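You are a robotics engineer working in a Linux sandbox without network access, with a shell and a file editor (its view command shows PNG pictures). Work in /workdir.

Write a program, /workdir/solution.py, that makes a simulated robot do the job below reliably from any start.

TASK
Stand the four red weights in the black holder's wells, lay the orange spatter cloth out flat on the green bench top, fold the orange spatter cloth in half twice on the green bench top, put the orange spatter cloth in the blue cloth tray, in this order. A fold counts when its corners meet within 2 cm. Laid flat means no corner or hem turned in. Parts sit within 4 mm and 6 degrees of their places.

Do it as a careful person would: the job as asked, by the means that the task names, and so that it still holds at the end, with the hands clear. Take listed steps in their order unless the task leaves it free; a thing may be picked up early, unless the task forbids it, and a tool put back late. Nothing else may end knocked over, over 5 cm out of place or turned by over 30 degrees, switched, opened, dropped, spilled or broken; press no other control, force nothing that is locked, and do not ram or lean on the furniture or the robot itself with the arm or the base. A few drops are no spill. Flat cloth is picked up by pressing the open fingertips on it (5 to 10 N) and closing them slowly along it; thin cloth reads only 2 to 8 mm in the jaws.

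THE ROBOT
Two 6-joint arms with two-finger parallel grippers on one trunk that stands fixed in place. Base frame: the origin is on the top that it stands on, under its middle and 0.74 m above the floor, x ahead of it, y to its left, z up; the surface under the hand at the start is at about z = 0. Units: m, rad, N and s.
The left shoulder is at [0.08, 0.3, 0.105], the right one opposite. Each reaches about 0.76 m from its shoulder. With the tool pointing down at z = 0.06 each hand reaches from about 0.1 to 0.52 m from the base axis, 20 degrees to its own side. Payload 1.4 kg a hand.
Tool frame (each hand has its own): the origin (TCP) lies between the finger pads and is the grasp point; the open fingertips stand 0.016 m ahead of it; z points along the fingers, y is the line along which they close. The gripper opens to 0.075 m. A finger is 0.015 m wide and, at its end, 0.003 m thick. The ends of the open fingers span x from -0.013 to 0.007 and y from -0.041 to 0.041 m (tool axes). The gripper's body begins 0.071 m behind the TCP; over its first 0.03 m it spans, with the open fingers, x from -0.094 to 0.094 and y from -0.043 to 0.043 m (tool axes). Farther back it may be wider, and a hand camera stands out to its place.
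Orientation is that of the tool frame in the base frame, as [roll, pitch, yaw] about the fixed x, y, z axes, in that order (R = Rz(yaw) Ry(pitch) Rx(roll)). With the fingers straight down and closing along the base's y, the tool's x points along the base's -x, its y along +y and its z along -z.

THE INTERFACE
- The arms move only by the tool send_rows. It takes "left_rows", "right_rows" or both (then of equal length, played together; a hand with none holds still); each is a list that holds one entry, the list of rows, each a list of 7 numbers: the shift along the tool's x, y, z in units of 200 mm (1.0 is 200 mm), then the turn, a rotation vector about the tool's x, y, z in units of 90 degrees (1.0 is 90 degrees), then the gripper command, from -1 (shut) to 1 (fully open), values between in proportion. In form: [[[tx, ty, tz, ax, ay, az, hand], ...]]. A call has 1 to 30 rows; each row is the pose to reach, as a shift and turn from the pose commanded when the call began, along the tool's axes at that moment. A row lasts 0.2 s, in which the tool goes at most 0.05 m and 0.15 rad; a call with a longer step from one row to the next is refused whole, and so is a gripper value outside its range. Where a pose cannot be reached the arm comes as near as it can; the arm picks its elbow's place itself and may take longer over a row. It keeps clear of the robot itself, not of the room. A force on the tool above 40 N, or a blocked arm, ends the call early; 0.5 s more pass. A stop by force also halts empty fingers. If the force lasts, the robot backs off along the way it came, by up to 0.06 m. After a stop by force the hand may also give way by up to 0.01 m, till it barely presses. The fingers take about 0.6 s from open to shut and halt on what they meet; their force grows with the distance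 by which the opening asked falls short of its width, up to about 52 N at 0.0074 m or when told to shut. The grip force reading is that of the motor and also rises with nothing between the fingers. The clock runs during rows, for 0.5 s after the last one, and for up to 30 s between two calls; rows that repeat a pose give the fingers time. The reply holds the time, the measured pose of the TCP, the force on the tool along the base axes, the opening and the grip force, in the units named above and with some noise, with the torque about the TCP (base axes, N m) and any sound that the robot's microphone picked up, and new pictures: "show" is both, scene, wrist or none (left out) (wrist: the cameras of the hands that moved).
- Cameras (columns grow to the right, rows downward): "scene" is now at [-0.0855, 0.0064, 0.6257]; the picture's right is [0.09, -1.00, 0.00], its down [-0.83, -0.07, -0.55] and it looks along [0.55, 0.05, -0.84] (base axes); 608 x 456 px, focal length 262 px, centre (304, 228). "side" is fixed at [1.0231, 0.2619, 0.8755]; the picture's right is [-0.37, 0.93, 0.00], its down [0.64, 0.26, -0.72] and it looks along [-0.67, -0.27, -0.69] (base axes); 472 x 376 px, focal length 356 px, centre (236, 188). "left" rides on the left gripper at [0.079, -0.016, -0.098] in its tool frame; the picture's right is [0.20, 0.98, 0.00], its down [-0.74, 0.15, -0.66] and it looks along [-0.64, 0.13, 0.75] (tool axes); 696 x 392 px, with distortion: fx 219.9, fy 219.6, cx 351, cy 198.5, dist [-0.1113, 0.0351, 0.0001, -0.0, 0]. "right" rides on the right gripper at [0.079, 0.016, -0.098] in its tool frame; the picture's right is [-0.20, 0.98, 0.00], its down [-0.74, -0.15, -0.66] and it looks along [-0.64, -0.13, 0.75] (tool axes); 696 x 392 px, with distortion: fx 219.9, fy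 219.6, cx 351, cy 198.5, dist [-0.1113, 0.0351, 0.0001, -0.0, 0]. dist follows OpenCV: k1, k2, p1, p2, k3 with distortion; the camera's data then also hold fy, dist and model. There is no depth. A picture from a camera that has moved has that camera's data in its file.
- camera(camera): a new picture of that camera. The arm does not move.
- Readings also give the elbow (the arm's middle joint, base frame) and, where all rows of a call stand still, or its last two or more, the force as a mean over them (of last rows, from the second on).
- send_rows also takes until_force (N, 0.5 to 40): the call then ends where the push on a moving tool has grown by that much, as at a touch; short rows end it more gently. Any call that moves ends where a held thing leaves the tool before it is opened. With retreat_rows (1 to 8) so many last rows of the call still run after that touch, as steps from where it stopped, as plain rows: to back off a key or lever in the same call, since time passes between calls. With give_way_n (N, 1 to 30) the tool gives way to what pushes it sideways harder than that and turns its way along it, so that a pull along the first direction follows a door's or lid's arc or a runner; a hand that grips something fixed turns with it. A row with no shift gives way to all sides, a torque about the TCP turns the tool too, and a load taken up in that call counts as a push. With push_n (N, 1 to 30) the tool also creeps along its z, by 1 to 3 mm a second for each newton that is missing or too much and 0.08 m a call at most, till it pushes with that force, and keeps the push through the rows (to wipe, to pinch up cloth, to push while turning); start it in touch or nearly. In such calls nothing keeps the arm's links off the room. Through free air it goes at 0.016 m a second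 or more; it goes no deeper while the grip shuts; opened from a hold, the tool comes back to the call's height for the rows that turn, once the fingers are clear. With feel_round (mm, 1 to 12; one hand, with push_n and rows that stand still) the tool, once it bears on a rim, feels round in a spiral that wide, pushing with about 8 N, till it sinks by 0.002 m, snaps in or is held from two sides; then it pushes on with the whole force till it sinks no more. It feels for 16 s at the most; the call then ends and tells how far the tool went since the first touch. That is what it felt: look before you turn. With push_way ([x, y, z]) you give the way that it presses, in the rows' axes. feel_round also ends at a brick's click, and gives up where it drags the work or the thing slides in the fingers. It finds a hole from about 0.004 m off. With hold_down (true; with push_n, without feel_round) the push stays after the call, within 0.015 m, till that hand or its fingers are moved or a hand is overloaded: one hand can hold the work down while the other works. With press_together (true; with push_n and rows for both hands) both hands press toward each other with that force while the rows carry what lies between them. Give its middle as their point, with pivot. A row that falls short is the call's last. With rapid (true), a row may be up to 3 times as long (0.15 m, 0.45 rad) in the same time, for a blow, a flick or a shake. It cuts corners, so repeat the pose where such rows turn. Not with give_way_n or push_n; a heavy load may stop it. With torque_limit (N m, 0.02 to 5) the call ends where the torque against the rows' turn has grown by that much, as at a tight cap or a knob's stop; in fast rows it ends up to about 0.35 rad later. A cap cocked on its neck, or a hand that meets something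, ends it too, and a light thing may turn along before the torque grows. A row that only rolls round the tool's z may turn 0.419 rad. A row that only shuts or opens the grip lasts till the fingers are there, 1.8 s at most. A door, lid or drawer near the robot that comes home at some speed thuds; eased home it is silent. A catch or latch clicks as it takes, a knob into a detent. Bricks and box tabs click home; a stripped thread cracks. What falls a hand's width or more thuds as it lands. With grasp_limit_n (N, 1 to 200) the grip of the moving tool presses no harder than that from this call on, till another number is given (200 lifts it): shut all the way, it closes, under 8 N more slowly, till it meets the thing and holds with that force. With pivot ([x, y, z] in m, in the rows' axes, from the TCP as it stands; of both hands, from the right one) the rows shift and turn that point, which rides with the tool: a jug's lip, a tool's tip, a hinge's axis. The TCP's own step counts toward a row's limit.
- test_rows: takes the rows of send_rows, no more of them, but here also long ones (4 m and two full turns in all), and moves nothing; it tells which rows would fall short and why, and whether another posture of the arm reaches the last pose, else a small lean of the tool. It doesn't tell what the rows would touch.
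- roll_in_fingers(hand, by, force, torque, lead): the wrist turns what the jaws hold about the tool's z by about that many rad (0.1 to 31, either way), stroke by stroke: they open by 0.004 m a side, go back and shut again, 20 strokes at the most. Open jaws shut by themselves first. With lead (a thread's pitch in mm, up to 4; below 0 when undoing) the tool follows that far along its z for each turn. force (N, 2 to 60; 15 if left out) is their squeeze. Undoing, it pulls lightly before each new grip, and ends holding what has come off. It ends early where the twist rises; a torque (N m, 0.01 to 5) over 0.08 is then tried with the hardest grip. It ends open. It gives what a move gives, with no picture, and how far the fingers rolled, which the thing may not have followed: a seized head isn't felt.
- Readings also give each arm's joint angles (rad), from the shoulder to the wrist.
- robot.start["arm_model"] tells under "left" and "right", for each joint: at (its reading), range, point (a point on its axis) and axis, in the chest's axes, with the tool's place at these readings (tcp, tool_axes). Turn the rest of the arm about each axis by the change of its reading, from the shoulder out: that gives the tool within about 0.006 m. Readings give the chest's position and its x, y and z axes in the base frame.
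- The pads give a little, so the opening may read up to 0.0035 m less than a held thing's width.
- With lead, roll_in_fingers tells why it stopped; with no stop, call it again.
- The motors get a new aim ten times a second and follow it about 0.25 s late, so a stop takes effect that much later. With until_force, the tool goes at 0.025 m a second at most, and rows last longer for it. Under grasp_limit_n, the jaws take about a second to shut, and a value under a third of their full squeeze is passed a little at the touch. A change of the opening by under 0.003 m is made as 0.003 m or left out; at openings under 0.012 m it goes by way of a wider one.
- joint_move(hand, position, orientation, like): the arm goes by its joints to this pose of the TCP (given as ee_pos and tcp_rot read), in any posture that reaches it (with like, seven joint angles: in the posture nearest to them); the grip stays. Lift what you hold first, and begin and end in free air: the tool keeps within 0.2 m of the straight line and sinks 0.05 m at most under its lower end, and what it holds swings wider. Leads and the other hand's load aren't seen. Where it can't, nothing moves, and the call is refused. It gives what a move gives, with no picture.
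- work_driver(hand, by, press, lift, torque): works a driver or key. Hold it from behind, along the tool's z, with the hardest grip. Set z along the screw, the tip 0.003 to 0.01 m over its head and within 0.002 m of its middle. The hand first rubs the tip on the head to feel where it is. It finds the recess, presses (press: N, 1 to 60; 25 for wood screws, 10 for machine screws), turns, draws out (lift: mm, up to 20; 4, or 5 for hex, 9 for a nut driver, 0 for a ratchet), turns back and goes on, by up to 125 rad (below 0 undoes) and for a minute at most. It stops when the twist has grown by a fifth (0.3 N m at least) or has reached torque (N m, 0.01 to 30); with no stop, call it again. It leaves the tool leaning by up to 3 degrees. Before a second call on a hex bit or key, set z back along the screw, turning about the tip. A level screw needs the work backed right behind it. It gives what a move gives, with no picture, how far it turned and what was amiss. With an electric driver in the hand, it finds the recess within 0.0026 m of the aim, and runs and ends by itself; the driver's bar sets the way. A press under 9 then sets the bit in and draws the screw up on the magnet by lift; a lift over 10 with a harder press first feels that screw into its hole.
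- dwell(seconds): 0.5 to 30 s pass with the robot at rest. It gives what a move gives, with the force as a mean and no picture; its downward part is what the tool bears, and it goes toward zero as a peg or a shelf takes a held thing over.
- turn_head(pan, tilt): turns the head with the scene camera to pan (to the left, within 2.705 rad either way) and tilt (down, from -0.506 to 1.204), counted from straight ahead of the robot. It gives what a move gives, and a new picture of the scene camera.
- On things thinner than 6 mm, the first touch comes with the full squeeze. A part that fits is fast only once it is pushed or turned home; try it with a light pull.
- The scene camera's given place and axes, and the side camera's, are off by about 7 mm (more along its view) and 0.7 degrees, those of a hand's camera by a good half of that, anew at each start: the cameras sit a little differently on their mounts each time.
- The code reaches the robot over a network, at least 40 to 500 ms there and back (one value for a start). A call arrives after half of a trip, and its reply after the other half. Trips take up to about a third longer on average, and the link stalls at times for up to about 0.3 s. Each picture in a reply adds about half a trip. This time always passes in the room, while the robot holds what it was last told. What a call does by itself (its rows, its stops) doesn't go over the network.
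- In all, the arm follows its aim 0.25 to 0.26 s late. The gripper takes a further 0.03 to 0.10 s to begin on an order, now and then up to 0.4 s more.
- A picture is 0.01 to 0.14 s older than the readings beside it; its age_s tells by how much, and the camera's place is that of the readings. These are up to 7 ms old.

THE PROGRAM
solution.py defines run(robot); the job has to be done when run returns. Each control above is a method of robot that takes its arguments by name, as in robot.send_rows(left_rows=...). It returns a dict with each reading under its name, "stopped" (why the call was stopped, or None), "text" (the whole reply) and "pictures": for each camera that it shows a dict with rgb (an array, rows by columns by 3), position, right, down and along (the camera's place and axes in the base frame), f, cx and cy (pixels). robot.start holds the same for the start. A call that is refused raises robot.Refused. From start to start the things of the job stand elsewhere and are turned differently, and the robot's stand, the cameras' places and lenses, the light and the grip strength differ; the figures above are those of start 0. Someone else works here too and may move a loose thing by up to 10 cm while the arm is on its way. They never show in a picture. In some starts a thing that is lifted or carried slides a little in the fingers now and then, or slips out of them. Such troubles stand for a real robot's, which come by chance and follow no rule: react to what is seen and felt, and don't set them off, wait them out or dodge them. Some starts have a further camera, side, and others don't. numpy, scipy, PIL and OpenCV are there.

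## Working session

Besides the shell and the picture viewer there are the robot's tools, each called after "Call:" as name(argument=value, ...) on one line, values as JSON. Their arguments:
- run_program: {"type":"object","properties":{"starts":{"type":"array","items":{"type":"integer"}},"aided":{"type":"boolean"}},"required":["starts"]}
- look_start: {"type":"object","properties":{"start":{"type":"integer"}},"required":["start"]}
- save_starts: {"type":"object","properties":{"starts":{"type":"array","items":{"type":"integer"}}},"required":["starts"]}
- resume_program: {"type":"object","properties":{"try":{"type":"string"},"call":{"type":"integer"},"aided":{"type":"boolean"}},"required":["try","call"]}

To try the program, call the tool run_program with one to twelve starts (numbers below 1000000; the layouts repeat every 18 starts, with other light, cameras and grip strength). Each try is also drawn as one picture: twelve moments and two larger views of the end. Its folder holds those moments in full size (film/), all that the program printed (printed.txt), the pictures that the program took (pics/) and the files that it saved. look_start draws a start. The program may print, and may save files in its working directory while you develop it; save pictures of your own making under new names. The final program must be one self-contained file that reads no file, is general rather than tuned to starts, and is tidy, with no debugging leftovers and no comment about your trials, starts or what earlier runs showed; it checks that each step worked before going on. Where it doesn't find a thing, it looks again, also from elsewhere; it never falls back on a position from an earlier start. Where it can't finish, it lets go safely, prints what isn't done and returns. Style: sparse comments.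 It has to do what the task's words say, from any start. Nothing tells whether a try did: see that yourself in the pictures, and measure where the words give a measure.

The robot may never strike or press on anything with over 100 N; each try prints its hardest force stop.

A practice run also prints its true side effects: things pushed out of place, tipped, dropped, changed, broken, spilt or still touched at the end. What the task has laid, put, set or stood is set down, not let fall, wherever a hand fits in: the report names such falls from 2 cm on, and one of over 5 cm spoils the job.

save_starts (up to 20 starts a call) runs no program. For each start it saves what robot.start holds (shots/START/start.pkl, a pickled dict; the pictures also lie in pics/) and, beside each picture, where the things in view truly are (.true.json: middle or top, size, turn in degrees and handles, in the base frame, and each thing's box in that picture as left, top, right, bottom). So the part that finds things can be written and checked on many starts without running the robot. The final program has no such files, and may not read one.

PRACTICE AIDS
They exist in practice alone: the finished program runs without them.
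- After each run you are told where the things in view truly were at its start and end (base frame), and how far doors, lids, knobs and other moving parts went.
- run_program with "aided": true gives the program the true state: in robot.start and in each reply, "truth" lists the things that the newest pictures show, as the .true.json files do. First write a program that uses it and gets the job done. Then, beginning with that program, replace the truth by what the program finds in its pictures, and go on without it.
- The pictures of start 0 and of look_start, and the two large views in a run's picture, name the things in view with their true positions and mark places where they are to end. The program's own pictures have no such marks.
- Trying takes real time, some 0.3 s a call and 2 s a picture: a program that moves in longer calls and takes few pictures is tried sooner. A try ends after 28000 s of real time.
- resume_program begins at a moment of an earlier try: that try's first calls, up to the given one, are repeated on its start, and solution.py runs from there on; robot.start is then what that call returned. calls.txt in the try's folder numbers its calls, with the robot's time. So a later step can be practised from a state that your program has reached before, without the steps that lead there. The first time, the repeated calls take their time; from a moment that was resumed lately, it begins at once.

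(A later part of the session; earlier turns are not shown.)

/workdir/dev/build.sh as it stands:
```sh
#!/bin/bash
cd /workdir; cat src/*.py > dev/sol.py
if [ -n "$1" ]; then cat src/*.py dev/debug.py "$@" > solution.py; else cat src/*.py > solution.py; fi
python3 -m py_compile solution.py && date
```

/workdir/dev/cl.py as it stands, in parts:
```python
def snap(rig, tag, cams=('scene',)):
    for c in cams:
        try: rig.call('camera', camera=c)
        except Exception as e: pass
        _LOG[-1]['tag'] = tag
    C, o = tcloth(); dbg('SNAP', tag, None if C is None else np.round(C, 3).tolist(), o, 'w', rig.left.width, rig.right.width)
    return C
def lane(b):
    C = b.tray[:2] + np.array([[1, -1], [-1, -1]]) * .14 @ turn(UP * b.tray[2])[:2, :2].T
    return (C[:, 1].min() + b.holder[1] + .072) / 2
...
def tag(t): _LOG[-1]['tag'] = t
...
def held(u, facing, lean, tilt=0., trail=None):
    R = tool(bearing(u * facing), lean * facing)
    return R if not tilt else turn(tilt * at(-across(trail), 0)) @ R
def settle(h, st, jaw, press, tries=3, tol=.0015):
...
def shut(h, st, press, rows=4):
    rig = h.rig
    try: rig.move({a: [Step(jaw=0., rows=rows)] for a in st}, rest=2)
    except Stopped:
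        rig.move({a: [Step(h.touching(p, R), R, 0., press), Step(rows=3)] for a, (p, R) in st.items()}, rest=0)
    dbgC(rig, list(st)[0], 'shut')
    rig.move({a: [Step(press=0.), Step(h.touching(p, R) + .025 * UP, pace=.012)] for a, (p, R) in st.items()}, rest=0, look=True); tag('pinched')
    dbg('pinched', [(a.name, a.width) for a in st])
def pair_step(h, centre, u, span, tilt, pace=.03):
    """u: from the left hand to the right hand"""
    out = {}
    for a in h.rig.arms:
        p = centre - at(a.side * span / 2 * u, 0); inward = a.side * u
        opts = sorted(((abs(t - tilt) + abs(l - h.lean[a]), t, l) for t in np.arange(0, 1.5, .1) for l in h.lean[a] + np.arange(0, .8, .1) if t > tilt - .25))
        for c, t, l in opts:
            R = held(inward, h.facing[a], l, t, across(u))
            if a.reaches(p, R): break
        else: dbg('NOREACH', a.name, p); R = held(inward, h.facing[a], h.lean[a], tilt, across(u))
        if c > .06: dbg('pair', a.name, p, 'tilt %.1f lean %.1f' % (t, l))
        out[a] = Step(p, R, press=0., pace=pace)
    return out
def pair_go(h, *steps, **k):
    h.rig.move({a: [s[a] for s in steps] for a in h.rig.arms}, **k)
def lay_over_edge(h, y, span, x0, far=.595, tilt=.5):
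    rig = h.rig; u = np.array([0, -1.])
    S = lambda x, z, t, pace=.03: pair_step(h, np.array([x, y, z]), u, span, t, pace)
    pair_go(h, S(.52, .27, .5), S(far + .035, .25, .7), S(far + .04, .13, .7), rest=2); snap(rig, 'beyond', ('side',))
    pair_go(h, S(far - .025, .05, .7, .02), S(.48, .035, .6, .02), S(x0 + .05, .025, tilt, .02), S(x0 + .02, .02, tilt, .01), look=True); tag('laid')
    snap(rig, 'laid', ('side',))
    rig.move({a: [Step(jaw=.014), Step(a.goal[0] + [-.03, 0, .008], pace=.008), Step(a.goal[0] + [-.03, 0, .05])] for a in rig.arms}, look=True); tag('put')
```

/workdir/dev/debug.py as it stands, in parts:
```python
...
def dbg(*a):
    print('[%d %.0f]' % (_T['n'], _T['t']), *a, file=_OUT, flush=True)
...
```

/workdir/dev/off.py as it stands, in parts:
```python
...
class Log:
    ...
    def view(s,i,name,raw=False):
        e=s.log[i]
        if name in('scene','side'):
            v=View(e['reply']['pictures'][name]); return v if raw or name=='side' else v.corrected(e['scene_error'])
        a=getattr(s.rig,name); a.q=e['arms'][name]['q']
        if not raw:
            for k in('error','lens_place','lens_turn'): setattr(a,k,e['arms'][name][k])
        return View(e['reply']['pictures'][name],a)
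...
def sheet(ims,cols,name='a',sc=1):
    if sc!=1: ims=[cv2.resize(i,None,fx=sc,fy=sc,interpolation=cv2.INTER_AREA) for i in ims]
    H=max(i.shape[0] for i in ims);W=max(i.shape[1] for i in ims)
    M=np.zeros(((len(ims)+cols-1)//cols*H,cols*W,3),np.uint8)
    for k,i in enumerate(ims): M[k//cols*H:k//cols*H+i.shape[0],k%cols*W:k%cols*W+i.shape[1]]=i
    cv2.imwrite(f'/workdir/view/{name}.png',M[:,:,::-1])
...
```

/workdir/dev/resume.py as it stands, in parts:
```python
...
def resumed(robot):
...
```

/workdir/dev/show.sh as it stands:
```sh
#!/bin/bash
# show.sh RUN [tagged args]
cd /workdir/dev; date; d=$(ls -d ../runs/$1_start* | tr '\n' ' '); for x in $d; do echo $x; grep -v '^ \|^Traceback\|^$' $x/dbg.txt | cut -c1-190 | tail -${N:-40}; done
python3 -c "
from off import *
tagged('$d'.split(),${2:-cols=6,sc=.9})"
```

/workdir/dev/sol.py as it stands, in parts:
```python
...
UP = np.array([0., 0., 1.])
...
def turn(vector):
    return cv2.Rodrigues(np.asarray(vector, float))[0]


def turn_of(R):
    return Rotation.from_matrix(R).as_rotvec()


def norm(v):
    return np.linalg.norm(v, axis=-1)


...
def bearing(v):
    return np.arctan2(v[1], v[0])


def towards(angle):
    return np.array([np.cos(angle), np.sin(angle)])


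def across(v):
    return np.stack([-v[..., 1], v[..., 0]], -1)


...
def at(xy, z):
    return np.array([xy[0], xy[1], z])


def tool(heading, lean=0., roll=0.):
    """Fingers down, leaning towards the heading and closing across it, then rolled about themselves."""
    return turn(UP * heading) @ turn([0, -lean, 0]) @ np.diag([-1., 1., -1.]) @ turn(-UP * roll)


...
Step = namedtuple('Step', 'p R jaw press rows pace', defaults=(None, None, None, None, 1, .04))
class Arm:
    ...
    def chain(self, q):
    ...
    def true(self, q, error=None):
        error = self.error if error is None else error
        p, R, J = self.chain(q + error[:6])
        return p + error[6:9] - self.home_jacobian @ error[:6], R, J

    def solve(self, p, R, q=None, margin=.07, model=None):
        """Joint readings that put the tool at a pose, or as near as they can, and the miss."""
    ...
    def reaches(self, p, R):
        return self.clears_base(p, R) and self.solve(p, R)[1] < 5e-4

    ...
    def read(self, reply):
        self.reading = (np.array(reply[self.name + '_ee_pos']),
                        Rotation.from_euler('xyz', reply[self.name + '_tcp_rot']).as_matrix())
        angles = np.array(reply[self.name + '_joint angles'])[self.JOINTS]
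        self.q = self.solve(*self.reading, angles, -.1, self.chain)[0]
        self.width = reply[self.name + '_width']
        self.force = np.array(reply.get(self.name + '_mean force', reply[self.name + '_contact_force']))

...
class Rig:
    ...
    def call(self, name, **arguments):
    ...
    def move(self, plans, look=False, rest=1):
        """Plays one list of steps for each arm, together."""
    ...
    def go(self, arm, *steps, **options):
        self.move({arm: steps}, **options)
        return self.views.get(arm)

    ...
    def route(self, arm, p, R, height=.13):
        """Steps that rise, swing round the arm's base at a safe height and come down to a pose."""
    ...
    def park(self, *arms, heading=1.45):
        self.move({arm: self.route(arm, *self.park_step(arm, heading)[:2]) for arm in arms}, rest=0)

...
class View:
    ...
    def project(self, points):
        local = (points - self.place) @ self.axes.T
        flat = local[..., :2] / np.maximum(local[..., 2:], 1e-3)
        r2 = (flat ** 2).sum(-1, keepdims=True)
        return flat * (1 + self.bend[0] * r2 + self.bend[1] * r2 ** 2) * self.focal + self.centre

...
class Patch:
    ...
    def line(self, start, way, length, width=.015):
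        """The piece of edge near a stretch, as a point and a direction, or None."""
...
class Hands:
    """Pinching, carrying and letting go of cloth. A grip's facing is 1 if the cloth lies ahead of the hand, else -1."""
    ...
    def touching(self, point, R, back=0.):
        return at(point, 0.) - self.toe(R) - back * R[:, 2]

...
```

View /workdir/view/a.png

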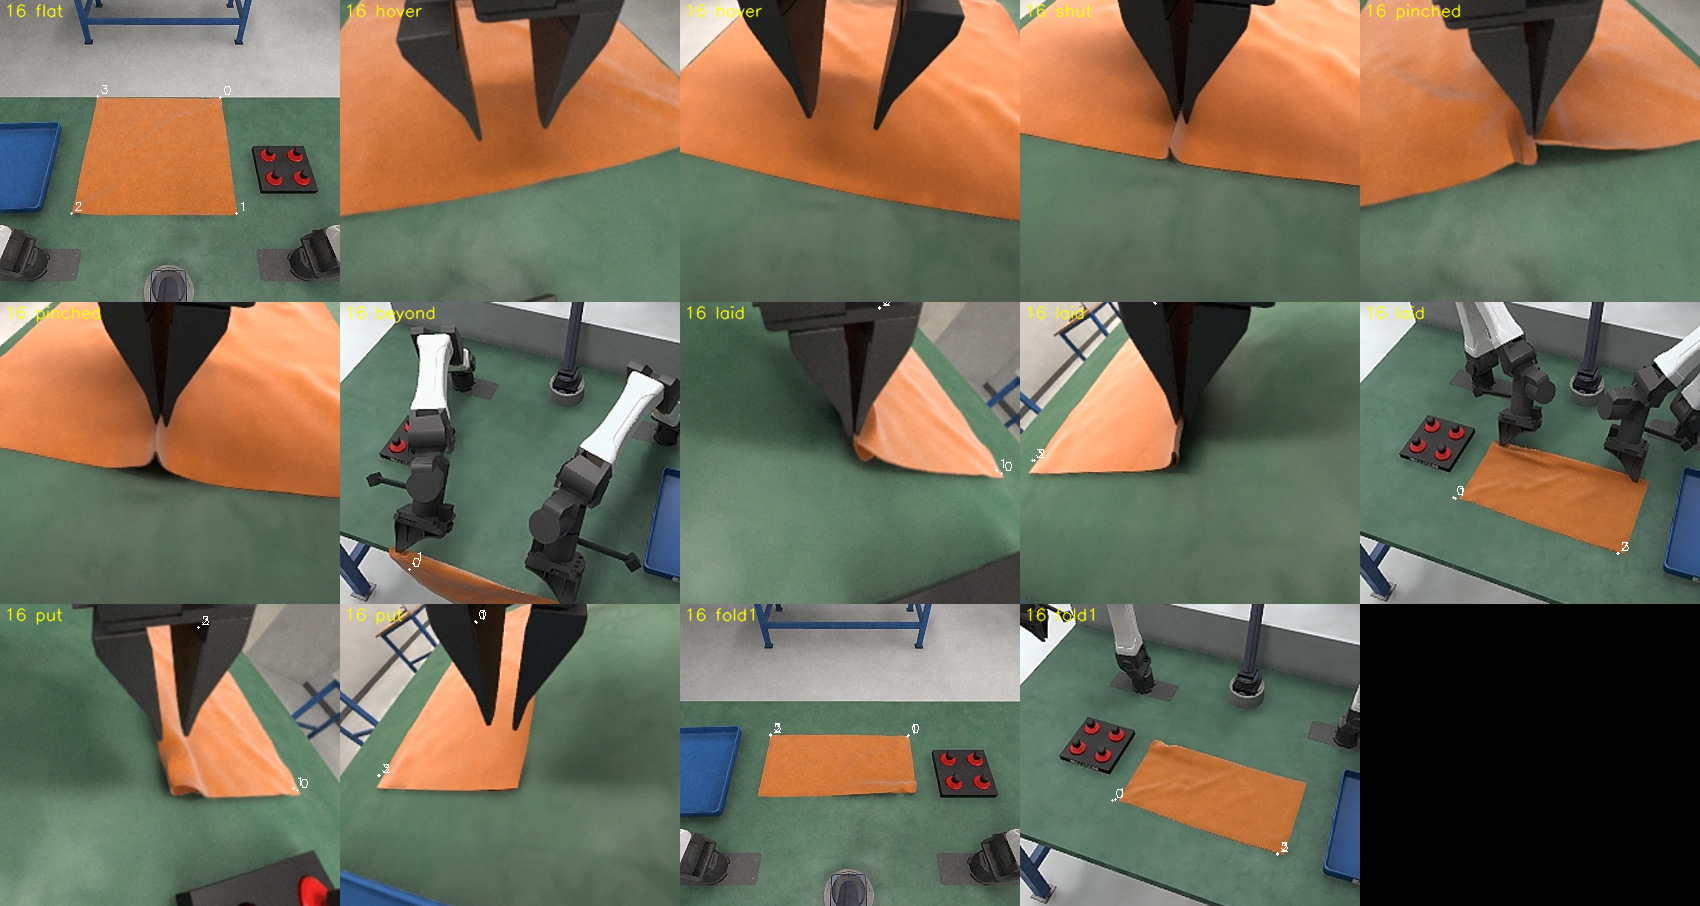

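```bash
cd /workdir && python3 - <<'E'
import re
s=open('dev/cl.py').read()
s=s.replace("""        opts = sorted(((abs(t - tilt) + abs(l - h.lean[a]), t, l) for t in np.arange(0, 1.5, .1) for l in h.lean[a] + np.arange(0, .8, .1) if t > tilt - .25))""",
"""        opts = sorted(((abs(t - tilt) + 1.5 * abs(l - h.lean[a]), t, l) for t in tilt + np.arange(-.8, .9, .1) for l in h.lean[a] + np.arange(-.5, .6, .1)))""")
open('dev/cl.py','w').write(s)
E
cat > dev/e_c10.py <<'E'
@guarded
def run(robot):
    rig, b = resumed(robot); h = Hands(rig); A, B = rig.arms; mid = lane(b)
    C = snap(rig, 'strip'); y = C[:, 1].mean(); X = np.array([1., 0]); D = .017; J = .06
    far, near = np.array([C[:, 0].mean() - D, y]), np.array([.243 + D, y])
    h.facing = {A: -1, B: 1}; h.lean = {A: -.1, B: .5}
    st = {A: (far, held(-X, -1, h.lean[A])), B: (near, held(X, 1, h.lean[B]))}
    dbg([a.reaches(h.touching(*s), s[1]) for a, s in st.items()], [a.reaches(h.touching(*s, .05), s[1]) for a, s in st.items()])
    for a, (p, R) in st.items():
        rig.go(a, *rig.route(a, h.touching(p, R) + .04 * UP, R), Step(jaw=J), look=True); tag('hover')
    st = settle(h, st, J, 10.); shut(h, st, 10.)
    span = norm(far - near) + .008; c = (far + near) / 2
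    pair_go(h, pair_step(h, at(c, .1), -X, span, 0., .02), look=True); tag('lift'); snap(rig, 'lift', ('side',))
    pair_go(h, pair_step(h, at(c, .245), -X, span, 0.), look=True); tag('hang'); snap(rig, 'hang', ('side',))
    steps = []
    for s in (.25, .5, .75, 1):
        h.lean[A] = -.1 + .3 * s
        steps.append(pair_step(h, at(c + s * ([.47, .1] - c), .26), towards(np.pi + s * np.pi / 2), span, .45 * s))
    pair_go(h, *steps); snap(rig, 'turned', ('side', 'scene'))
    lay_over_edge(h, .1, span, .27)
    rig.park(*rig.arms); C = snap(rig, 'fold2', ('scene', 'side')); dbg(norm(C[:, None, :2] - C[None, :, :2]).max())
E
python3 dev/resume.py 023_start16 180 dev/cl.py dev/e_c10.py
```

```text
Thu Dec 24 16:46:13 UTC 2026
```

Call:
resume_program(try="023_start16", call=180, aided=true)

```text
start 16: the program ran to its end; ended at 444 s after 4 calls; force stops 0; side effects: none; picture: runs/024_start16/film.png
truly, at the start (base frame, m): red cloth weight middle [0.436, -0.221, 0.023], turned 67.0 degrees; red cloth weight middle [0.447, -0.362, 0.023], turned 47.0 degrees; red cloth weight middle [0.516, -0.195, 0.023], turned -90.0 degrees; red cloth weight middle [0.505, -0.441, 0.023], turned 49.0 degrees; orange spatter cloth middle [0.265, 0.1, 0.022], its own corners [[0.245, -0.031, 0.001], [0.344, 0.072, 0.002], [0.155, 0.233, 0.001], [0.251, -0.006, 0.033]], 19% lying open; green bench top top [0.235, 0.05, 0.0], turned 90.0 degrees; cloth tray top [0.318, 0.458, 0.004], turned 92.0 degrees; blue cloth tray middle [0.318, 0.458, 0.015], turned 92.0 degrees
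truly, at the end (base frame, m): red cloth weight middle [0.272, -0.274, 0.028], turned 73.0 degrees; red cloth weight middle [0.273, -0.346, 0.028], turned 44.0 degrees; red cloth weight middle [0.346, -0.273, 0.028], turned -97.0 degrees; red cloth weight middle [0.345, -0.347, 0.028], turned 57.0 degrees; orange spatter cloth middle [0.348, 0.028, 0.002], its own corners [[0.445, -0.18, 0.002], [0.442, -0.176, 0.001], [0.447, 0.234, 0.002], [0.447, 0.235, 0.003]], 50% lying open; green bench top top [0.235, 0.05, 0.0], turned 90.0 degrees; cloth tray top [0.318, 0.458, 0.004], turned 92.0 degrees
^^^^^^^^^^^^^^^^^^^^^
  File "solution.py", line 235, in move
    self.play(tracks, look, rest)
    ~~~~~~~~~^^^^^^^^^^^^^^^^^^^^
  File "solution.py", line 1025, in _played
    try: _play(self, tracks, look, rest)
         ~~~~~^^^^^^^^^^^^^^^^^^^^^^^^^^
  File "solution.py", line 269, in play
    raise Stopped(reason)
<run_path>.Stopped: right hand out of reach, approached as far as the arm can
```

```bash
cd /workdir && N=60 dev/show.sh 024 "cols=6,sc=.95"
```

```text
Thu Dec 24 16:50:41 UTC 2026
../runs/024_start16
[182 0] SNAP strip [[0.445, -0.18, 0.002], [0.442, -0.176, 0.001], [0.447, 0.234, 0.002], [0.447, 0.235, 0.003]] 0.5 w 0.0749 0.0749
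[182 0] [np.True_, np.True_] [np.True_, np.True_]
[184 444] REACH right row 22 (row 22: the arm would meet the other arm; short by 0.032 m and 0.052 rad)
[184 444] Traceback (most recent call last):
<run_path>.Stopped: right hand out of reach, approached as far as the arm can
[184 444] real 24
```

View /workdir/view/a.png

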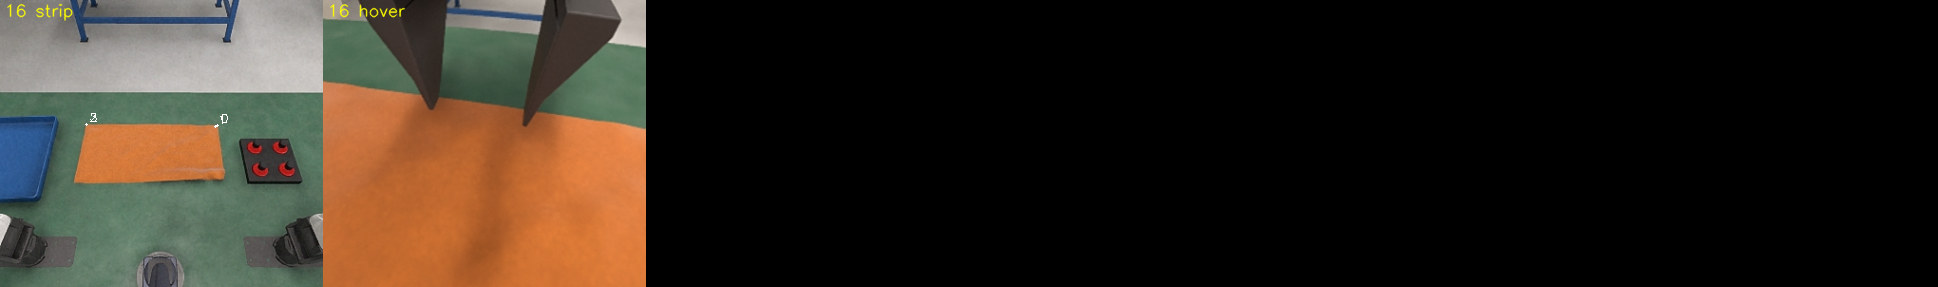

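```bash
cd /workdir && python3 - <<'E'
import pickle
L=pickle.load(open('runs/024_start16/log.pkl','rb'))['log']; print(L[-1]['reply']['text'])
E
cat > dev/e_map2.py <<'E'
import re
@guarded
def run(robot):
    rig, b = resumed(robot); h = Hands(rig); A, B = rig.arms
    def test(poses):
        kw = {}
        for a, P in poses.items():
            p, R = a.aim
            kw[a.name + '_rows'] = [[[*(R.T @ (q - p) / .2).tolist(), *(turn_of(R.T @ Q) / (np.pi / 2)).tolist(), 0.] for q, Q in P]]
        try: return rig.call('test_rows', **kw)['text']
        except robot.Refused as e: return 'REFUSED ' + str(e)
    ds = np.arange(.26, .08, -.01); X = np.array([1., 0]); Y = np.array([0, 1.])
    def show(t, *k):
        m = re.findall(r'\(row (\d+): ([^;]*)', t); dbg('MAP', *k, [('%.2f' % ds[int(k) - 1], w[8:50]) for k, w in m], t[:40] if not m else '')
    for fl in (0.1, -.1):
        rig.move({A: rig.route(A, np.array([.42, .06, .06]), tool(0, fl)), B: rig.route(B, np.array([.18, -.12, .06]), tool(0, .5))})
        for z in (.06, .09, .13):
          for nl in (.3, .5, .7):
            show(test({B: [(at([.42 - d, .06], z), tool(0, nl)) for d in ds]}), 'one', fl, z, nl)
        for nl in (.3, .5, .7):
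            show(test({A: [(at([.42, .06], .06), tool(0, fl)) for d in ds], B: [(at([.42 - d, .06], .06), tool(0, nl)) for d in ds]}), 'both', fl, nl)
    for fl in (0, .3):
        rig.move({A: [Step(np.array([.45, .15, .1]), held(-Y, -1, fl, .5, X))], B: [Step(np.array([.45, -.15, .1]), held(Y, 1, .5, .5, X))]})
        for nl in (.2, .5, .8):
            show(test({B: [(at([.45, .15 - d], .1), held(Y, 1, nl, .5, X)) for d in ds]}), 'end', fl, nl)
E
python3 dev/resume.py 023_start16 180 dev/cl.py dev/e_map2.py
```

```text
t: 444.3
left_ee_pos: [0.4203, 0.0197, 0.0418]
left_tcp_rot: [3.108, 0.073, 3.136]
left_contact_force: [-3.8, 3.3, -1.4]
left_wrist_torque: [-0.13, 0.0, -0.1]
left_width: 0.0605
left_grip_force: 0.0
left_joint angles: [0.632, 0.925, 0.0, 0.803, 1.374, 1.642, 0.627]
left_elbow: [0.246, 0.164, 0.264]
right_ee_pos: [0.2903, -0.0232, 0.1284]
right_tcp_rot: [3.135, 0.456, 3.032]
right_contact_force: [-0.9, -4.1, -2.5]
right_wrist_torque: [0.1, 0.03, 0.04]
right_width: 0.014
right_grip_force: 0.0
right_joint angles: [0.958, 0.199, 0.0, 1.592, 1.112, 1.962, 1.018]
right_elbow: [0.101, -0.2409, 0.364]
right hand out of reach, approached as far as the arm can: row 22 (row 22: the arm would meet the other arm; short by 0.032 m and 0.052 rad)
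right joints allow a turn about the tool's z of: [0.873, 0.0]
chest position: [-0.0001, 0.0, 0.105]
chest axes: [[1.0, 0.0, 0.0], [0.0, 1.0, 0.0], [0.0, 0.0, 1.0]]
head pan, tilt: [0.0, 1.0]
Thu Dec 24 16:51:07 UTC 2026
```

Call:
resume_program(try="023_start16", call=180, aided=true)

```text
start 16: the program ran to its end; ended at 450 s after 35 calls; force stops 0; side effects: none; picture: runs/025_start16/film.png
truly, at the start (base frame, m): red cloth weight middle [0.436, -0.221, 0.023], turned 67.0 degrees; red cloth weight middle [0.447, -0.362, 0.023], turned 47.0 degrees; red cloth weight middle [0.516, -0.195, 0.023], turned -90.0 degrees; red cloth weight middle [0.505, -0.441, 0.023], turned 49.0 degrees; orange spatter cloth middle [0.265, 0.1, 0.022], its own corners [[0.245, -0.031, 0.001], [0.344, 0.072, 0.002], [0.155, 0.233, 0.001], [0.251, -0.006, 0.033]], 19% lying open; green bench top top [0.235, 0.05, 0.0], turned 90.0 degrees; cloth tray top [0.318, 0.458, 0.004], turned 92.0 degrees; blue cloth tray middle [0.318, 0.458, 0.015], turned 92.0 degrees
truly, at the end (base frame, m): red cloth weight middle [0.272, -0.274, 0.028], turned 73.0 degrees; red cloth weight middle [0.273, -0.346, 0.028], turned 44.0 degrees; red cloth weight middle [0.346, -0.273, 0.028], turned -97.0 degrees; red cloth weight middle [0.345, -0.347, 0.028], turned 57.0 degrees; orange spatter cloth middle [0.348, 0.028, 0.002], its own corners [[0.445, -0.18, 0.002], [0.442, -0.176, 0.001], [0.447, 0.234, 0.002], [0.447, 0.235, 0.003]], 50% lying open; green bench top top [0.235, 0.05, 0.0], turned 90.0 degrees; cloth tray top [0.318, 0.458, 0.004], turned 92.0 degrees; blue cloth tray middle [0.318, 0.458, 0.015], turned 92.0 degrees
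```

```bash
cd /workdir && cut -c1-150 runs/025_start16/dbg.txt
```

```text
[183 438] MAP one 0.1 0.06 0.3 [('0.25', 'would meet the other arm')] 
[184 438] MAP one 0.1 0.06 0.5 [('0.21', 'would meet the other arm')] 
[185 438] MAP one 0.1 0.06 0.7 [('0.26', "would meet the robot's body")] 
[186 438] MAP one 0.1 0.09 0.3 [('0.26', 'would meet the other arm')] 
[187 438] MAP one 0.1 0.09 0.5 [('0.23', 'would meet the other arm')] 
[188 438] MAP one 0.1 0.09 0.7 [('0.19', 'would meet the other arm')] 
[189 438] MAP one 0.1 0.13 0.3 [('0.26', 'would meet the other arm')] 
[190 438] MAP one 0.1 0.13 0.5 [('0.23', 'would meet the other arm')] 
[191 438] MAP one 0.1 0.13 0.7 [('0.20', 'would meet the other arm')] 
[192 438] MAP both 0.1 0.3 [('0.22', 'would meet the other arm')] 
[193 438] MAP both 0.1 0.5 [] every row is in reach
[194 438] MAP both 0.1 0.7 [('0.26', "would meet the robot's body")] 
[196 443] MAP one -0.1 0.06 0.3 [('0.24', 'would meet the other arm')] 
[197 443] MAP one -0.1 0.06 0.5 [('0.21', 'would meet the other arm')] 
[198 443] MAP one -0.1 0.06 0.7 [('0.26', "would meet the robot's body")] 
[199 443] MAP one -0.1 0.09 0.3 [('0.24', 'would meet the other arm')] 
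[200 443] MAP one -0.1 0.09 0.5 [('0.21', 'would meet the other arm')] 
[201 443] MAP one -0.1 0.09 0.7 [('0.18', 'would meet the other arm')] 
[202 443] MAP one -0.1 0.13 0.3 [('0.24', 'would meet the other arm')] 
[203 443] MAP one -0.1 0.13 0.5 [('0.20', 'would meet the other arm')] 
[204 443] MAP one -0.1 0.13 0.7 [('0.17', 'would meet the other arm')] 
[205 443] MAP both -0.1 0.3 [('0.26', 'at its end (1 is at the shoulder)'), ('0.24', 'would meet the other arm')] 
[206 443] MAP both -0.1 0.5 [('0.26', 'at its end (1 is at the shoulder)'), ('0.20', 'would meet the other arm')] 
[207 443] MAP both -0.1 0.7 [('0.26', 'at its end (1 is at the shoulder)'), ('0.26', "would meet the robot's body")] 
[209 448] MAP end 0 0.2 [('0.10', 'would meet the other arm')] 
[210 448] MAP end 0 0.5 [] every row is in reach
[211 448] MAP end 0 0.8 [] every row is in reach
[213 449] MAP end 0.3 0.2 [] every row is in reach
[214 449] MAP end 0.3 0.5 [] every row is in reach
[215 449] MAP end 0.3 0.8 [] every row is in reach
[215 449] real 40
```

```bash
cd /workdir && ls runs/024_start16/film | tail -4; python3 -c "
import cv2,glob
f=sorted(glob.glob('runs/024_start16/film/*')); im=[cv2.imread(x) for x in f]; print([i.shape for i in im][-3:])
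a=cv2.imread('runs/024_start16/film.png'); print(a.shape); cv2.imwrite('view/a.png',a[a.shape[0]*1//2:])"
```

```text
08_433s.png
09_433s.png
10_444s.png
11_444s.png
[(400, 640, 3), (400, 640, 3), (400, 640, 3)]
(1000, 1280, 3)
```

View /workdir/view/a.png

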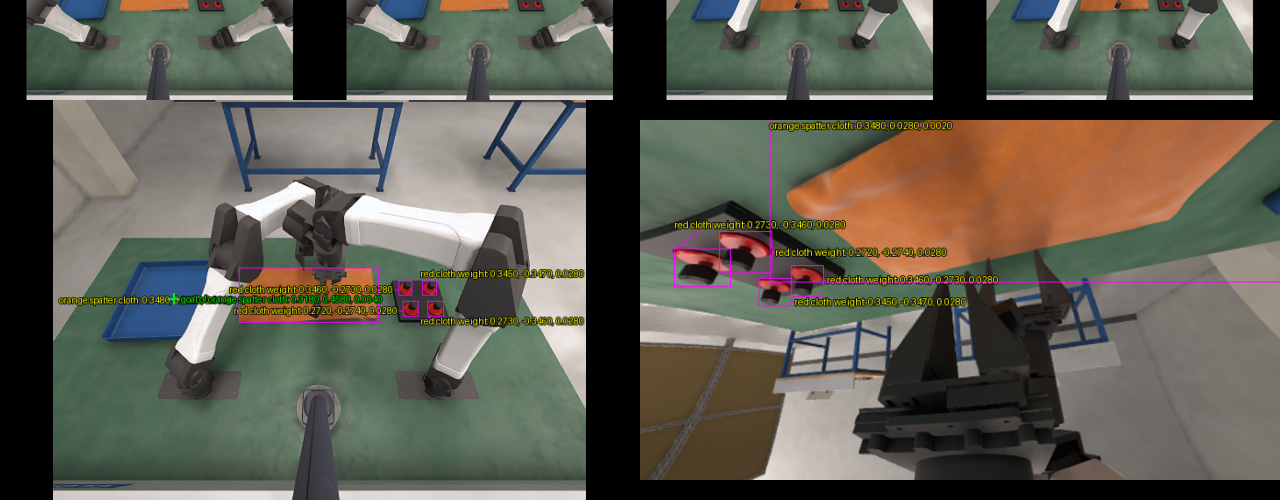

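```bash
cd /workdir/dev && cat > t_hand.py <<'E'
from off import *
ims=[]
for d,tagname in (('019','doubled'),('019','laid'),('021','p')):
  L=Log(f'../runs/{d}_start16')
  for i,e in enumerate(L.log):
    if e.get('tag')==tagname:
        for cam in e['reply']['pictures']:
            if cam not in('side','scene') or len(ims)>=4: continue
            v=L.view(i,cam); a=L.rig.left; p,R=a.true(e['arms']['left']['q'],e['arms']['left']['error'])[:2]
            pts=np.array([[0,0,z] for z in np.arange(0,-.21,-.02)]+[[.079,-.016,-.098]]+[[x,0,-.1] for x in np.arange(-.1,.21,.02)])
            u=v.project(p+pts@R.T); c=v.project(p-.1*R[:,2]).astype(int); k=3
            im=cv2.resize(np.pad(v.rgb,((100,100),(100,100),(0,0)))[c[1]:c[1]+200,c[0]:c[0]+200],None,fx=k,fy=k,interpolation=cv2.INTER_CUBIC)
            im=np.clip(im*1.5,0,255).astype(np.uint8)
            for j,q in enumerate(u): cv2.circle(im,tuple(((q-c+100+.5)*k).astype(int)),3 if j==11 else 1,(255,255,0) if j!=11 else (255,0,255),-1)
            ims.append(im)
sheet(ims,4,sc=.8)
E
python3 t_hand.py
```

```text
(no output)
```

View /workdir/view/a.png

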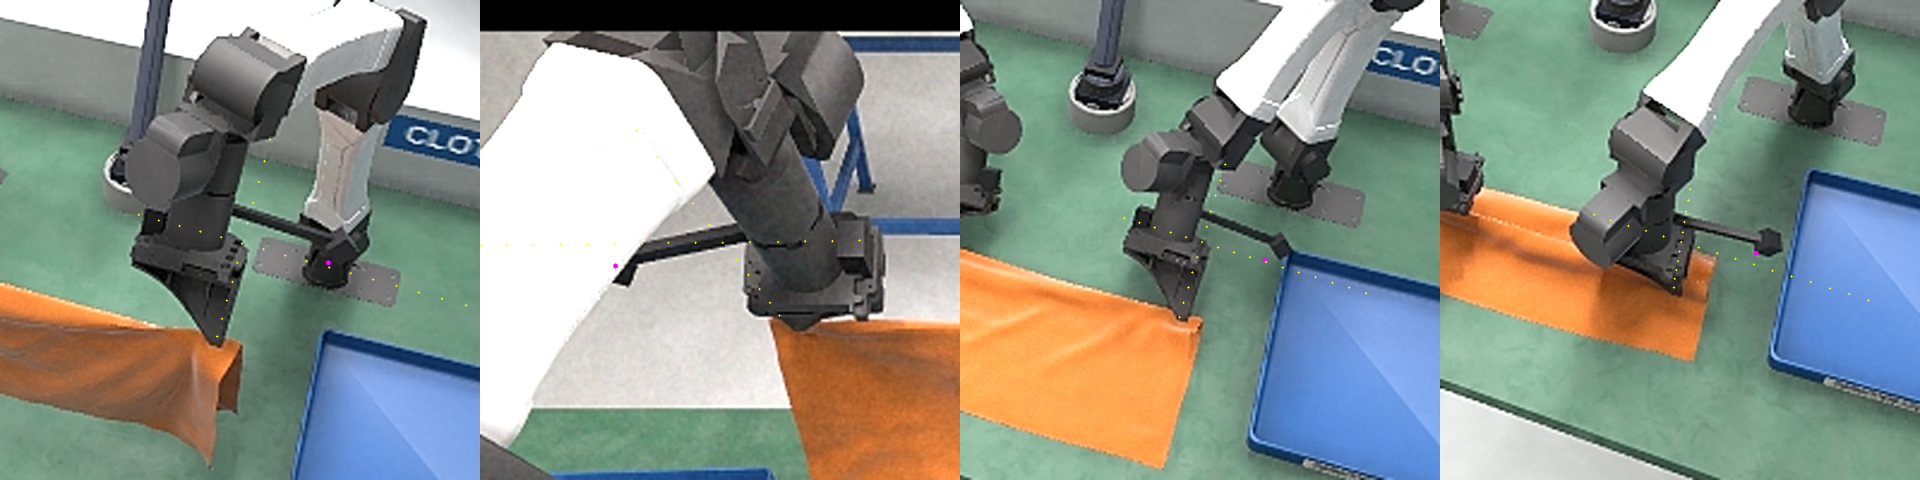

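```bash
cd /workdir && cat > dev/e_map2.py <<'E'
import re
@guarded
def run(robot):
    rig, b = resumed(robot); h = Hands(rig); A, B = rig.arms
    def test(a, P):
        p, R = a.aim; P = [a.chain(a.solve(q, Q, None, -.2)[0])[:2] for q, Q in P]
        kw = {a.name + '_rows': [[[*(R.T @ (q - p) / .2).tolist(), *(turn_of(R.T @ Q) / (np.pi / 2)).tolist(), 0.] for q, Q in P]]}
        try: return rig.call('test_rows', **kw)['text']
        except robot.Refused as e: return 'REFUSED ' + str(e)
    ds = np.arange(.25, .08, -.01)
    def show(t):
        m = re.findall(r'\(row (\d+): ([^;]*)', t); return [('%.2f' % ds[int(k) - 1], w[-9:]) for k, w in m]
    first = True
    for phi, z, fl, tilt in ((0, .05, -.1, 0), (0, .05, .15, 0), (15, .05, -.1, 0), (30, .05, -.1, 0), (45, .05, -.1, 0), (0, .14, 0, 0), (20, .14, 0, .1), (20, .24, -.2, .4), (45, .25, -.1, .4), (70, .25, 0, .5), (90, .25, .1, .5)):
        u = towards(np.pi + np.radians(phi)); c = np.array([.35, .03]) + phi / 90 * np.array([.1, .07]); p = at(c - .09 * u, z)
        R = held(u, -1, fl, tilt, across(u))
        rig.go(B, Step(np.array([.22, -.15, max(z, .1)]), tool(.5, .5)))
        rig.go(A, *(rig.route(A, p, R) if first else [Step(p, R)]))
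        out = []
        for nl in (.3, .5, .7):
            t = test(B, [(p + at(d * u, 0), held(-u, 1, nl, tilt * phi / 90, across(u))) for d in ds]); out.append(show(t))
            if first: dbg(t)
            first = False
        dbg('MAP', phi, z, fl, tilt, A.reaches(p, R), out)
E
python3 dev/resume.py 023_start16 180 dev/cl.py dev/e_map2.py
```

```text
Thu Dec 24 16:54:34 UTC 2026
```

Call:
resume_program(try="023_start16", call=180, aided=true)

```text
start 16: the program ran to its end; ended at 435 s after 2 calls; force stops 0; side effects: none; picture: runs/026_start16/film.png
truly, at the start (base frame, m): red cloth weight middle [0.436, -0.221, 0.023], turned 67.0 degrees; red cloth weight middle [0.447, -0.362, 0.023], turned 47.0 degrees; red cloth weight middle [0.516, -0.195, 0.023], turned -90.0 degrees; red cloth weight middle [0.505, -0.441, 0.023], turned 49.0 degrees; orange spatter cloth middle [0.265, 0.1, 0.022], its own corners [[0.245, -0.031, 0.001], [0.344, 0.072, 0.002], [0.155, 0.233, 0.001], [0.251, -0.006, 0.033]], 19% lying open; green bench top top [0.235, 0.05, 0.0], turned 90.0 degrees; cloth tray top [0.318, 0.458, 0.004], turned 92.0 degrees; blue cloth tray middle [0.318, 0.458, 0.015], turned 92.0 degrees
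truly, at the end (base frame, m): red cloth weight middle [0.272, -0.274, 0.028], turned 73.0 degrees; red cloth weight middle [0.273, -0.346, 0.028], turned 44.0 degrees; red cloth weight middle [0.346, -0.273, 0.028], turned -97.0 degrees; red cloth weight middle [0.345, -0.347, 0.028], turned 57.0 degrees; orange spatter cloth middle [0.348, 0.028, 0.002], its own corners [[0.445, -0.18, 0.002], [0.442, -0.176, 0.001], [0.447, 0.234, 0.002], [0.447, 0.235, 0.003]], 50% lying open; green bench top top [0.235, 0.05, 0.0], turned 90.0 degrees; cloth tray top [0.318, 0.458, 0.004], turned 92.0 degrees; blue cloth tray middle [0.318, 0.458, 0.015], turned 92.0 degrees
^^^^^^^^^^^^^^^^^^^^^
  File "solution.py", line 235, in move
    self.play(tracks, look, rest)
    ~~~~~~~~~^^^^^^^^^^^^^^^^^^^^
  File "solution.py", line 1025, in _played
    try: _play(self, tracks, look, rest)
         ~~~~~^^^^^^^^^^^^^^^^^^^^^^^^^^
  File "solution.py", line 269, in play
    raise Stopped(reason)
<run_path>.Stopped: right hand out of reach, approached as far as the arm can
```

```bash
cd /workdir && cut -c1-450 runs/026_start16/dbg.txt
```

```text
[182 435] REACH right row 9 (row 9: the arm would meet the robot's body; short by 0.005 m and 0.017 rad)
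[182 435] Traceback (most recent call last):
  File "solution.py", line 1007, in g
    f(robot)
    ~^^^^^^^
  File "solution.py", line 1241, in run
    rig.go(B, Step(np.array([.22, -.15, max(z, .1)]), tool(.5, .5)))
    ~~~~~~^^^^^^^^^^^^^^^^^^^^^^^^^^^^^^^^^^^^^^^^^^^^^^^^^^^^^^^^^^
  File "solution.py", line 238, in go
    self.move({arm: steps}, **options)
    ~~~~~~~~~^^^^^^^^^^^^^^^^^^^^^^^^^
  File "solution.py", line 235, in move
    self.play(tracks, look, rest)
    ~~~~~~~~~^^^^^^^^^^^^^^^^^^^^
  File "solution.py", line 1025, in _played
    try: _play(self, tracks, look, rest)
         ~~~~~^^^^^^^^^^^^^^^^^^^^^^^^^^
  File "solution.py", line 269, in play
    raise Stopped(reason)
<run_path>.Stopped: right hand out of reach, approached as far as the arm can

[182 435] real 6
```

```bash
cd /workdir && sed -i 's/rig.go(B, Step(np.array(\[.22, -.15, max(z, .1)\]), tool(.5, .5)))/first and rig.go(B, *rig.route(B, np.array([.27, -.2, .13]), tool(.4, .3)))/' dev/e_map2.py && python3 dev/resume.py 023_start16 180 dev/cl.py dev/e_map2.py
```

```text
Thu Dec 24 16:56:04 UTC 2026
```

Call:
resume_program(try="023_start16", call=180, aided=true)

```text
start 16: the program ran to its end; ended at 464 s after 46 calls; force stops 0; side effects: none; picture: runs/027_start16/film.png
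truly, at the start (base frame, m): red cloth weight middle [0.436, -0.221, 0.023], turned 67.0 degrees; red cloth weight middle [0.447, -0.362, 0.023], turned 47.0 degrees; red cloth weight middle [0.516, -0.195, 0.023], turned -90.0 degrees; red cloth weight middle [0.505, -0.441, 0.023], turned 49.0 degrees; orange spatter cloth middle [0.265, 0.1, 0.022], its own corners [[0.245, -0.031, 0.001], [0.344, 0.072, 0.002], [0.155, 0.233, 0.001], [0.251, -0.006, 0.033]], 19% lying open; green bench top top [0.235, 0.05, 0.0], turned 90.0 degrees; cloth tray top [0.318, 0.458, 0.004], turned 92.0 degrees; blue cloth tray middle [0.318, 0.458, 0.015], turned 92.0 degrees
truly, at the end (base frame, m): red cloth weight middle [0.272, -0.274, 0.028], turned 73.0 degrees; red cloth weight middle [0.273, -0.346, 0.028], turned 44.0 degrees; red cloth weight middle [0.346, -0.273, 0.028], turned -97.0 degrees; red cloth weight middle [0.345, -0.347, 0.028], turned 57.0 degrees; orange spatter cloth middle [0.348, 0.028, 0.002], its own corners [[0.445, -0.18, 0.002], [0.442, -0.176, 0.001], [0.447, 0.234, 0.002], [0.447, 0.235, 0.003]], 50% lying open; green bench top top [0.235, 0.05, 0.0], turned 90.0 degrees; cloth tray top [0.318, 0.458, 0.004], turned 92.0 degrees; blue cloth tray middle [0.318, 0.458, 0.015], turned 92.0 degrees
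```

```bash
cd /workdir && cut -c1-450 runs/027_start16/dbg.txt
```

```text
[184 443] right hand would fall short: row 1, 2, 3, 4, 5, 6, 7, 8, 9, 10, 11, 12, 13, 14, 15, 16, 17 (row 1: the arm would meet the other arm; short by 0.032 m and 0.052 rad; no clear posture reaches the last pose from here; it does with the tool turned by [0.506, 0.0, 0.157] rad about the base axes)
[186 443] MAP 0 0.05 -0.1 0 True [[('0.25', 'other arm')], [('0.21', 'other arm')], [('0.17', 'other arm')]]
[190 445] MAP 0 0.05 0.15 0 False [[('0.23', 'other arm')], [('0.20', 'other arm')], [('0.16', 'other arm')]]
[194 447] MAP 15 0.05 -0.1 0 True [[('0.11', 'other arm')], [], []]
[198 448] MAP 30 0.05 -0.1 0 True [[('0.10', 'other arm')], [], []]
[202 450] MAP 45 0.05 -0.1 0 True [[('0.10', 'other arm')], [], []]
[206 454] MAP 0 0.14 0 0 False [[('0.25', 'other arm')], [('0.23', 'other arm')], [('0.20', 'other arm')]]
[210 456] MAP 20 0.14 0 0.1 False [[('0.11', 'other arm')], [], []]
[214 458] MAP 20 0.24 -0.2 0.4 False [[('0.25', 'shoulder)')], [('0.13', 'shoulder)')], []]
[218 460] MAP 45 0.25 -0.1 0.4 False [[('0.25', 'shoulder)')], [], []]
[222 462] MAP 70 0.25 0 0.5 True [[('0.18', 'shoulder)')], [], []]
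[226 464] MAP 90 0.25 0.1 0.5 True [[], [], []]
[226 464] real 50
```

```bash
cd /workdir/dev && cat > t_col.py <<'E'
from off import *
L=Log('../runs/027_start16'); A,B=L.rig.arms
def held(u, facing, lean, tilt=0., trail=None):
    R = tool(bearing(u * facing), lean * facing)
    return R if not tilt else turn(tilt * at(-across(trail), 0)) @ R
def joints(a,q):
    R,t,P=np.eye(3),np.zeros(3),[]
    for axis,point,angle in zip(a.axes,a.points,q-a.home):
        P.append(R@point+t); Q=turn(axis*angle); t,R=t+R@(point-Q@point),R@Q
    p,R=a.chain(q)[:2]
    return dict(upper=(P[1],P[2]),fore=(P[2],P[3]),w1=(P[3],P[4]),w2=(P[4],P[5]),body=(P[5],p+R@[-.044,0,-.07]),finger=(p+R@[-.044,0,-.07],p+R@[0,0,.016]),cam=(p+R@[-.02,0,-.13],p+R@a.lens_place))
def dist(s,t):
    k=np.linspace(0,1,21)[:,None]; return norm((s[0]+k*(s[1]-s[0]))[:,None]-(t[0]+k*(t[1]-t[0]))[None]).min()
qs=[e['arms']['left']['q'] for e in L.log if e['name']=='send_rows'][1:]
B.error=L.log[-1]['arms']['right']['error']
print({k:np.round(v,3).tolist() for k,v in joints(A,qs[0]).items()})
for i,phi,z,tilt,cases in ((0,0,.05,0,((.3,.25),(.5,.21),(.7,.17))),(1,0,.05,0,((.3,.23),(.5,.2),(.7,.16))),(5,0,.14,0,((.3,.25),(.5,.23),(.7,.2))),(2,15,.05,0,((.3,.11),(.3,.17),(.5,.09))),(3,30,.05,0,((.3,.1),))):
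    u=towards(np.pi+np.radians(phi)); c=np.array([.35,.03])+phi/90*np.array([.1,.07]); p=at(c-.09*u,z)
    JA=joints(A,qs[i])
    for nl,d in cases:
        JB=joints(B,B.solve(p+at(d*u,0),held(-u,1,nl),None,-.2)[0])
        D=sorted((round(dist(s,t),3),k,m) for k,s in JA.items() for m,t in JB.items())
        print(phi,z,nl,d,[(float(a),b,c) for a,b,c in D[:6]])
E
python3 t_col.py
```

```text
{'upper': [[0.076, 0.288, 0.105], [0.253, 0.162, 0.255]], 'fore': [[0.253, 0.162, 0.255], [0.458, 0.017, 0.283]], 'w1': [[0.458, 0.017, 0.283], [0.493, -0.008, 0.211]], 'w2': [[0.493, -0.008, 0.211], [0.464, 0.015, 0.174]], 'body': [[0.464, 0.015, 0.174], [0.469, 0.017, 0.113]], 'finger': [[0.469, 0.017, 0.113], [0.432, 0.018, 0.023]], 'cam': [[0.44, 0.015, 0.171], [0.345, -0.001, 0.13]]}
0 0.05 0.3 0.25 [(0.116, 'upper', 'w1'), (0.116, 'upper', 'w2'), (0.117, 'fore', 'w1'), (0.117, 'fore', 'w2'), (0.149, 'cam', 'body'), (0.149, 'cam', 'finger')]
0 0.05 0.5 0.21 [(0.114, 'upper', 'w1'), (0.114, 'upper', 'w2'), (0.115, 'fore', 'w1'), (0.115, 'fore', 'w2'), (0.126, 'cam', 'body'), (0.126, 'cam', 'finger')]
0 0.05 0.7 0.17 [(0.101, 'cam', 'finger'), (0.104, 'cam', 'body'), (0.114, 'fore', 'w1'), (0.114, 'fore', 'w2'), (0.114, 'upper', 'w1'), (0.114, 'upper', 'w2')]
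0 0.05 0.3 0.23 [(0.115, 'fore', 'w1'), (0.115, 'fore', 'w2'), (0.115, 'upper', 'w1'), (0.115, 'upper', 'w2'), (0.137, 'cam', 'body'), (0.137, 'cam', 'finger')]
0 0.05 0.5 0.2 [(0.118, 'fore', 'w1'), (0.118, 'fore', 'w2'), (0.118, 'upper', 'w1'), (0.118, 'upper', 'w2'), (0.123, 'cam', 'body'), (0.123, 'cam', 'finger')]
0 0.05 0.7 0.16 [(0.1, 'cam', 'body'), (0.1, 'cam', 'finger'), (0.116, 'fore', 'w1'), (0.116, 'fore', 'w2'), (0.116, 'upper', 'w1'), (0.116, 'upper', 'w2')]
0 0.14 0.3 0.25 [(0.136, 'fore', 'w1'), (0.136, 'fore', 'w2'), (0.138, 'upper', 'w1'), (0.138, 'upper', 'w2'), (0.145, 'fore', 'body'), (0.145, 'fore', 'finger')]
0 0.14 0.5 0.23 [(0.143, 'fore', 'body'), (0.143, 'fore', 'finger'), (0.143, 'upper', 'body'), (0.143, 'upper', 'finger'), (0.145, 'fore', 'w1'), (0.145, 'fore', 'w2')]
0 0.14 0.7 0.2 [(0.138, 'fore', 'body'), (0.138, 'fore', 'finger'), (0.139, 'upper', 'body'), (0.139, 'upper', 'finger'), (0.143, 'cam', 'finger'), (0.145, 'fore', 'w1')]
15 0.05 0.3 0.11 [(0.036, 'cam', 'body'), (0.037, 'cam', 'finger'), (0.066, 'cam', 'w2'), (0.07, 'cam', 'cam'), (0.071, 'fore', 'w1'), (0.071, 'fore', 'w2')]
15 0.05 0.3 0.17 [(0.07, 'cam', 'body'), (0.07, 'cam', 'finger'), (0.101, 'cam', 'w2'), (0.105, 'fore', 'w1'), (0.105, 'fore', 'w2'), (0.116, 'cam', 'cam')]
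15 0.05 0.5 0.09 [(0.036, 'cam', 'body'), (0.036, 'cam', 'finger'), (0.068, 'cam', 'w2'), (0.07, 'cam', 'cam'), (0.079, 'fore', 'w1'), (0.079, 'fore', 'w2')]
30 0.05 0.3 0.1 [(0.031, 'cam', 'body'), (0.032, 'cam', 'finger'), (0.061, 'cam', 'w2'), (0.064, 'cam', 'cam'), (0.081, 'fore', 'w1'), (0.081, 'fore', 'w2')]
```

```bash
cd /workdir/dev && cat > lay.py <<'E'
import json,glob,numpy as np
LAY=[]
for s in range(18):
    T={}
    for f in glob.glob(f'/workdir/shots/{s}/pics/*.true.json'):
        for t in json.load(open(f))['things']: T[t['name']]=t
    tr=T['cloth tray']; b=[t for n,t in T.items() if 'bench' in n][0]
    LAY.append(dict(tray=np.r_[tr['top'][:2],np.radians(tr['yaw'])],holder=np.r_[np.add(b['top'][:2],[.075,-.36]),0],far=b['top'][0]+.36))
if __name__=='__main__':
    import cv2
    ims=[]
    for s,l in enumerate(LAY):
        im=np.full((260,420,3),255,np.uint8); P=lambda p:(int(240-p[1]*330),int(225-p[0]*330))
        def box(c,h,col):
            R=np.array([[np.cos(c[2]),-np.sin(c[2])],[np.sin(c[2]),np.cos(c[2])]]); K=c[:2]+np.array([[1,1],[1,-1],[-1,-1],[-1,1]])*h@R.T
            cv2.polylines(im,[np.array([P(k) for k in K])],True,col,1); return K
        K=box(l['tray'],.14,(255,0,0)); H=box(l['holder'],.072,(0,0,0)); lo,hi=H[:,1].max(),K[:,1].min()
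        box(np.array([l['far']-.225,(lo+hi)/2,0]),.205,(0,128,255)); cv2.line(im,P([l['far'],.7]),P([l['far'],-.5]),(0,150,0))
        for y in(-.3,0,.3): cv2.circle(im,P([.06*(y!=0),y]),16,(99,99,99))
        cv2.putText(im,'%d lane %.2f..%.2f w%.2f mid %.2f'%(s,lo,hi,hi-lo,(lo+hi)/2),(4,14),0,.5,(0,0,0)); ims.append(im)
    cv2.imwrite('/workdir/view/a.png',np.vstack([np.hstack((ims+[im*0]*2)[k:k+4]) for k in range(0,20,4)]))
E
python3 lay.py
```

```text
(no output)
```

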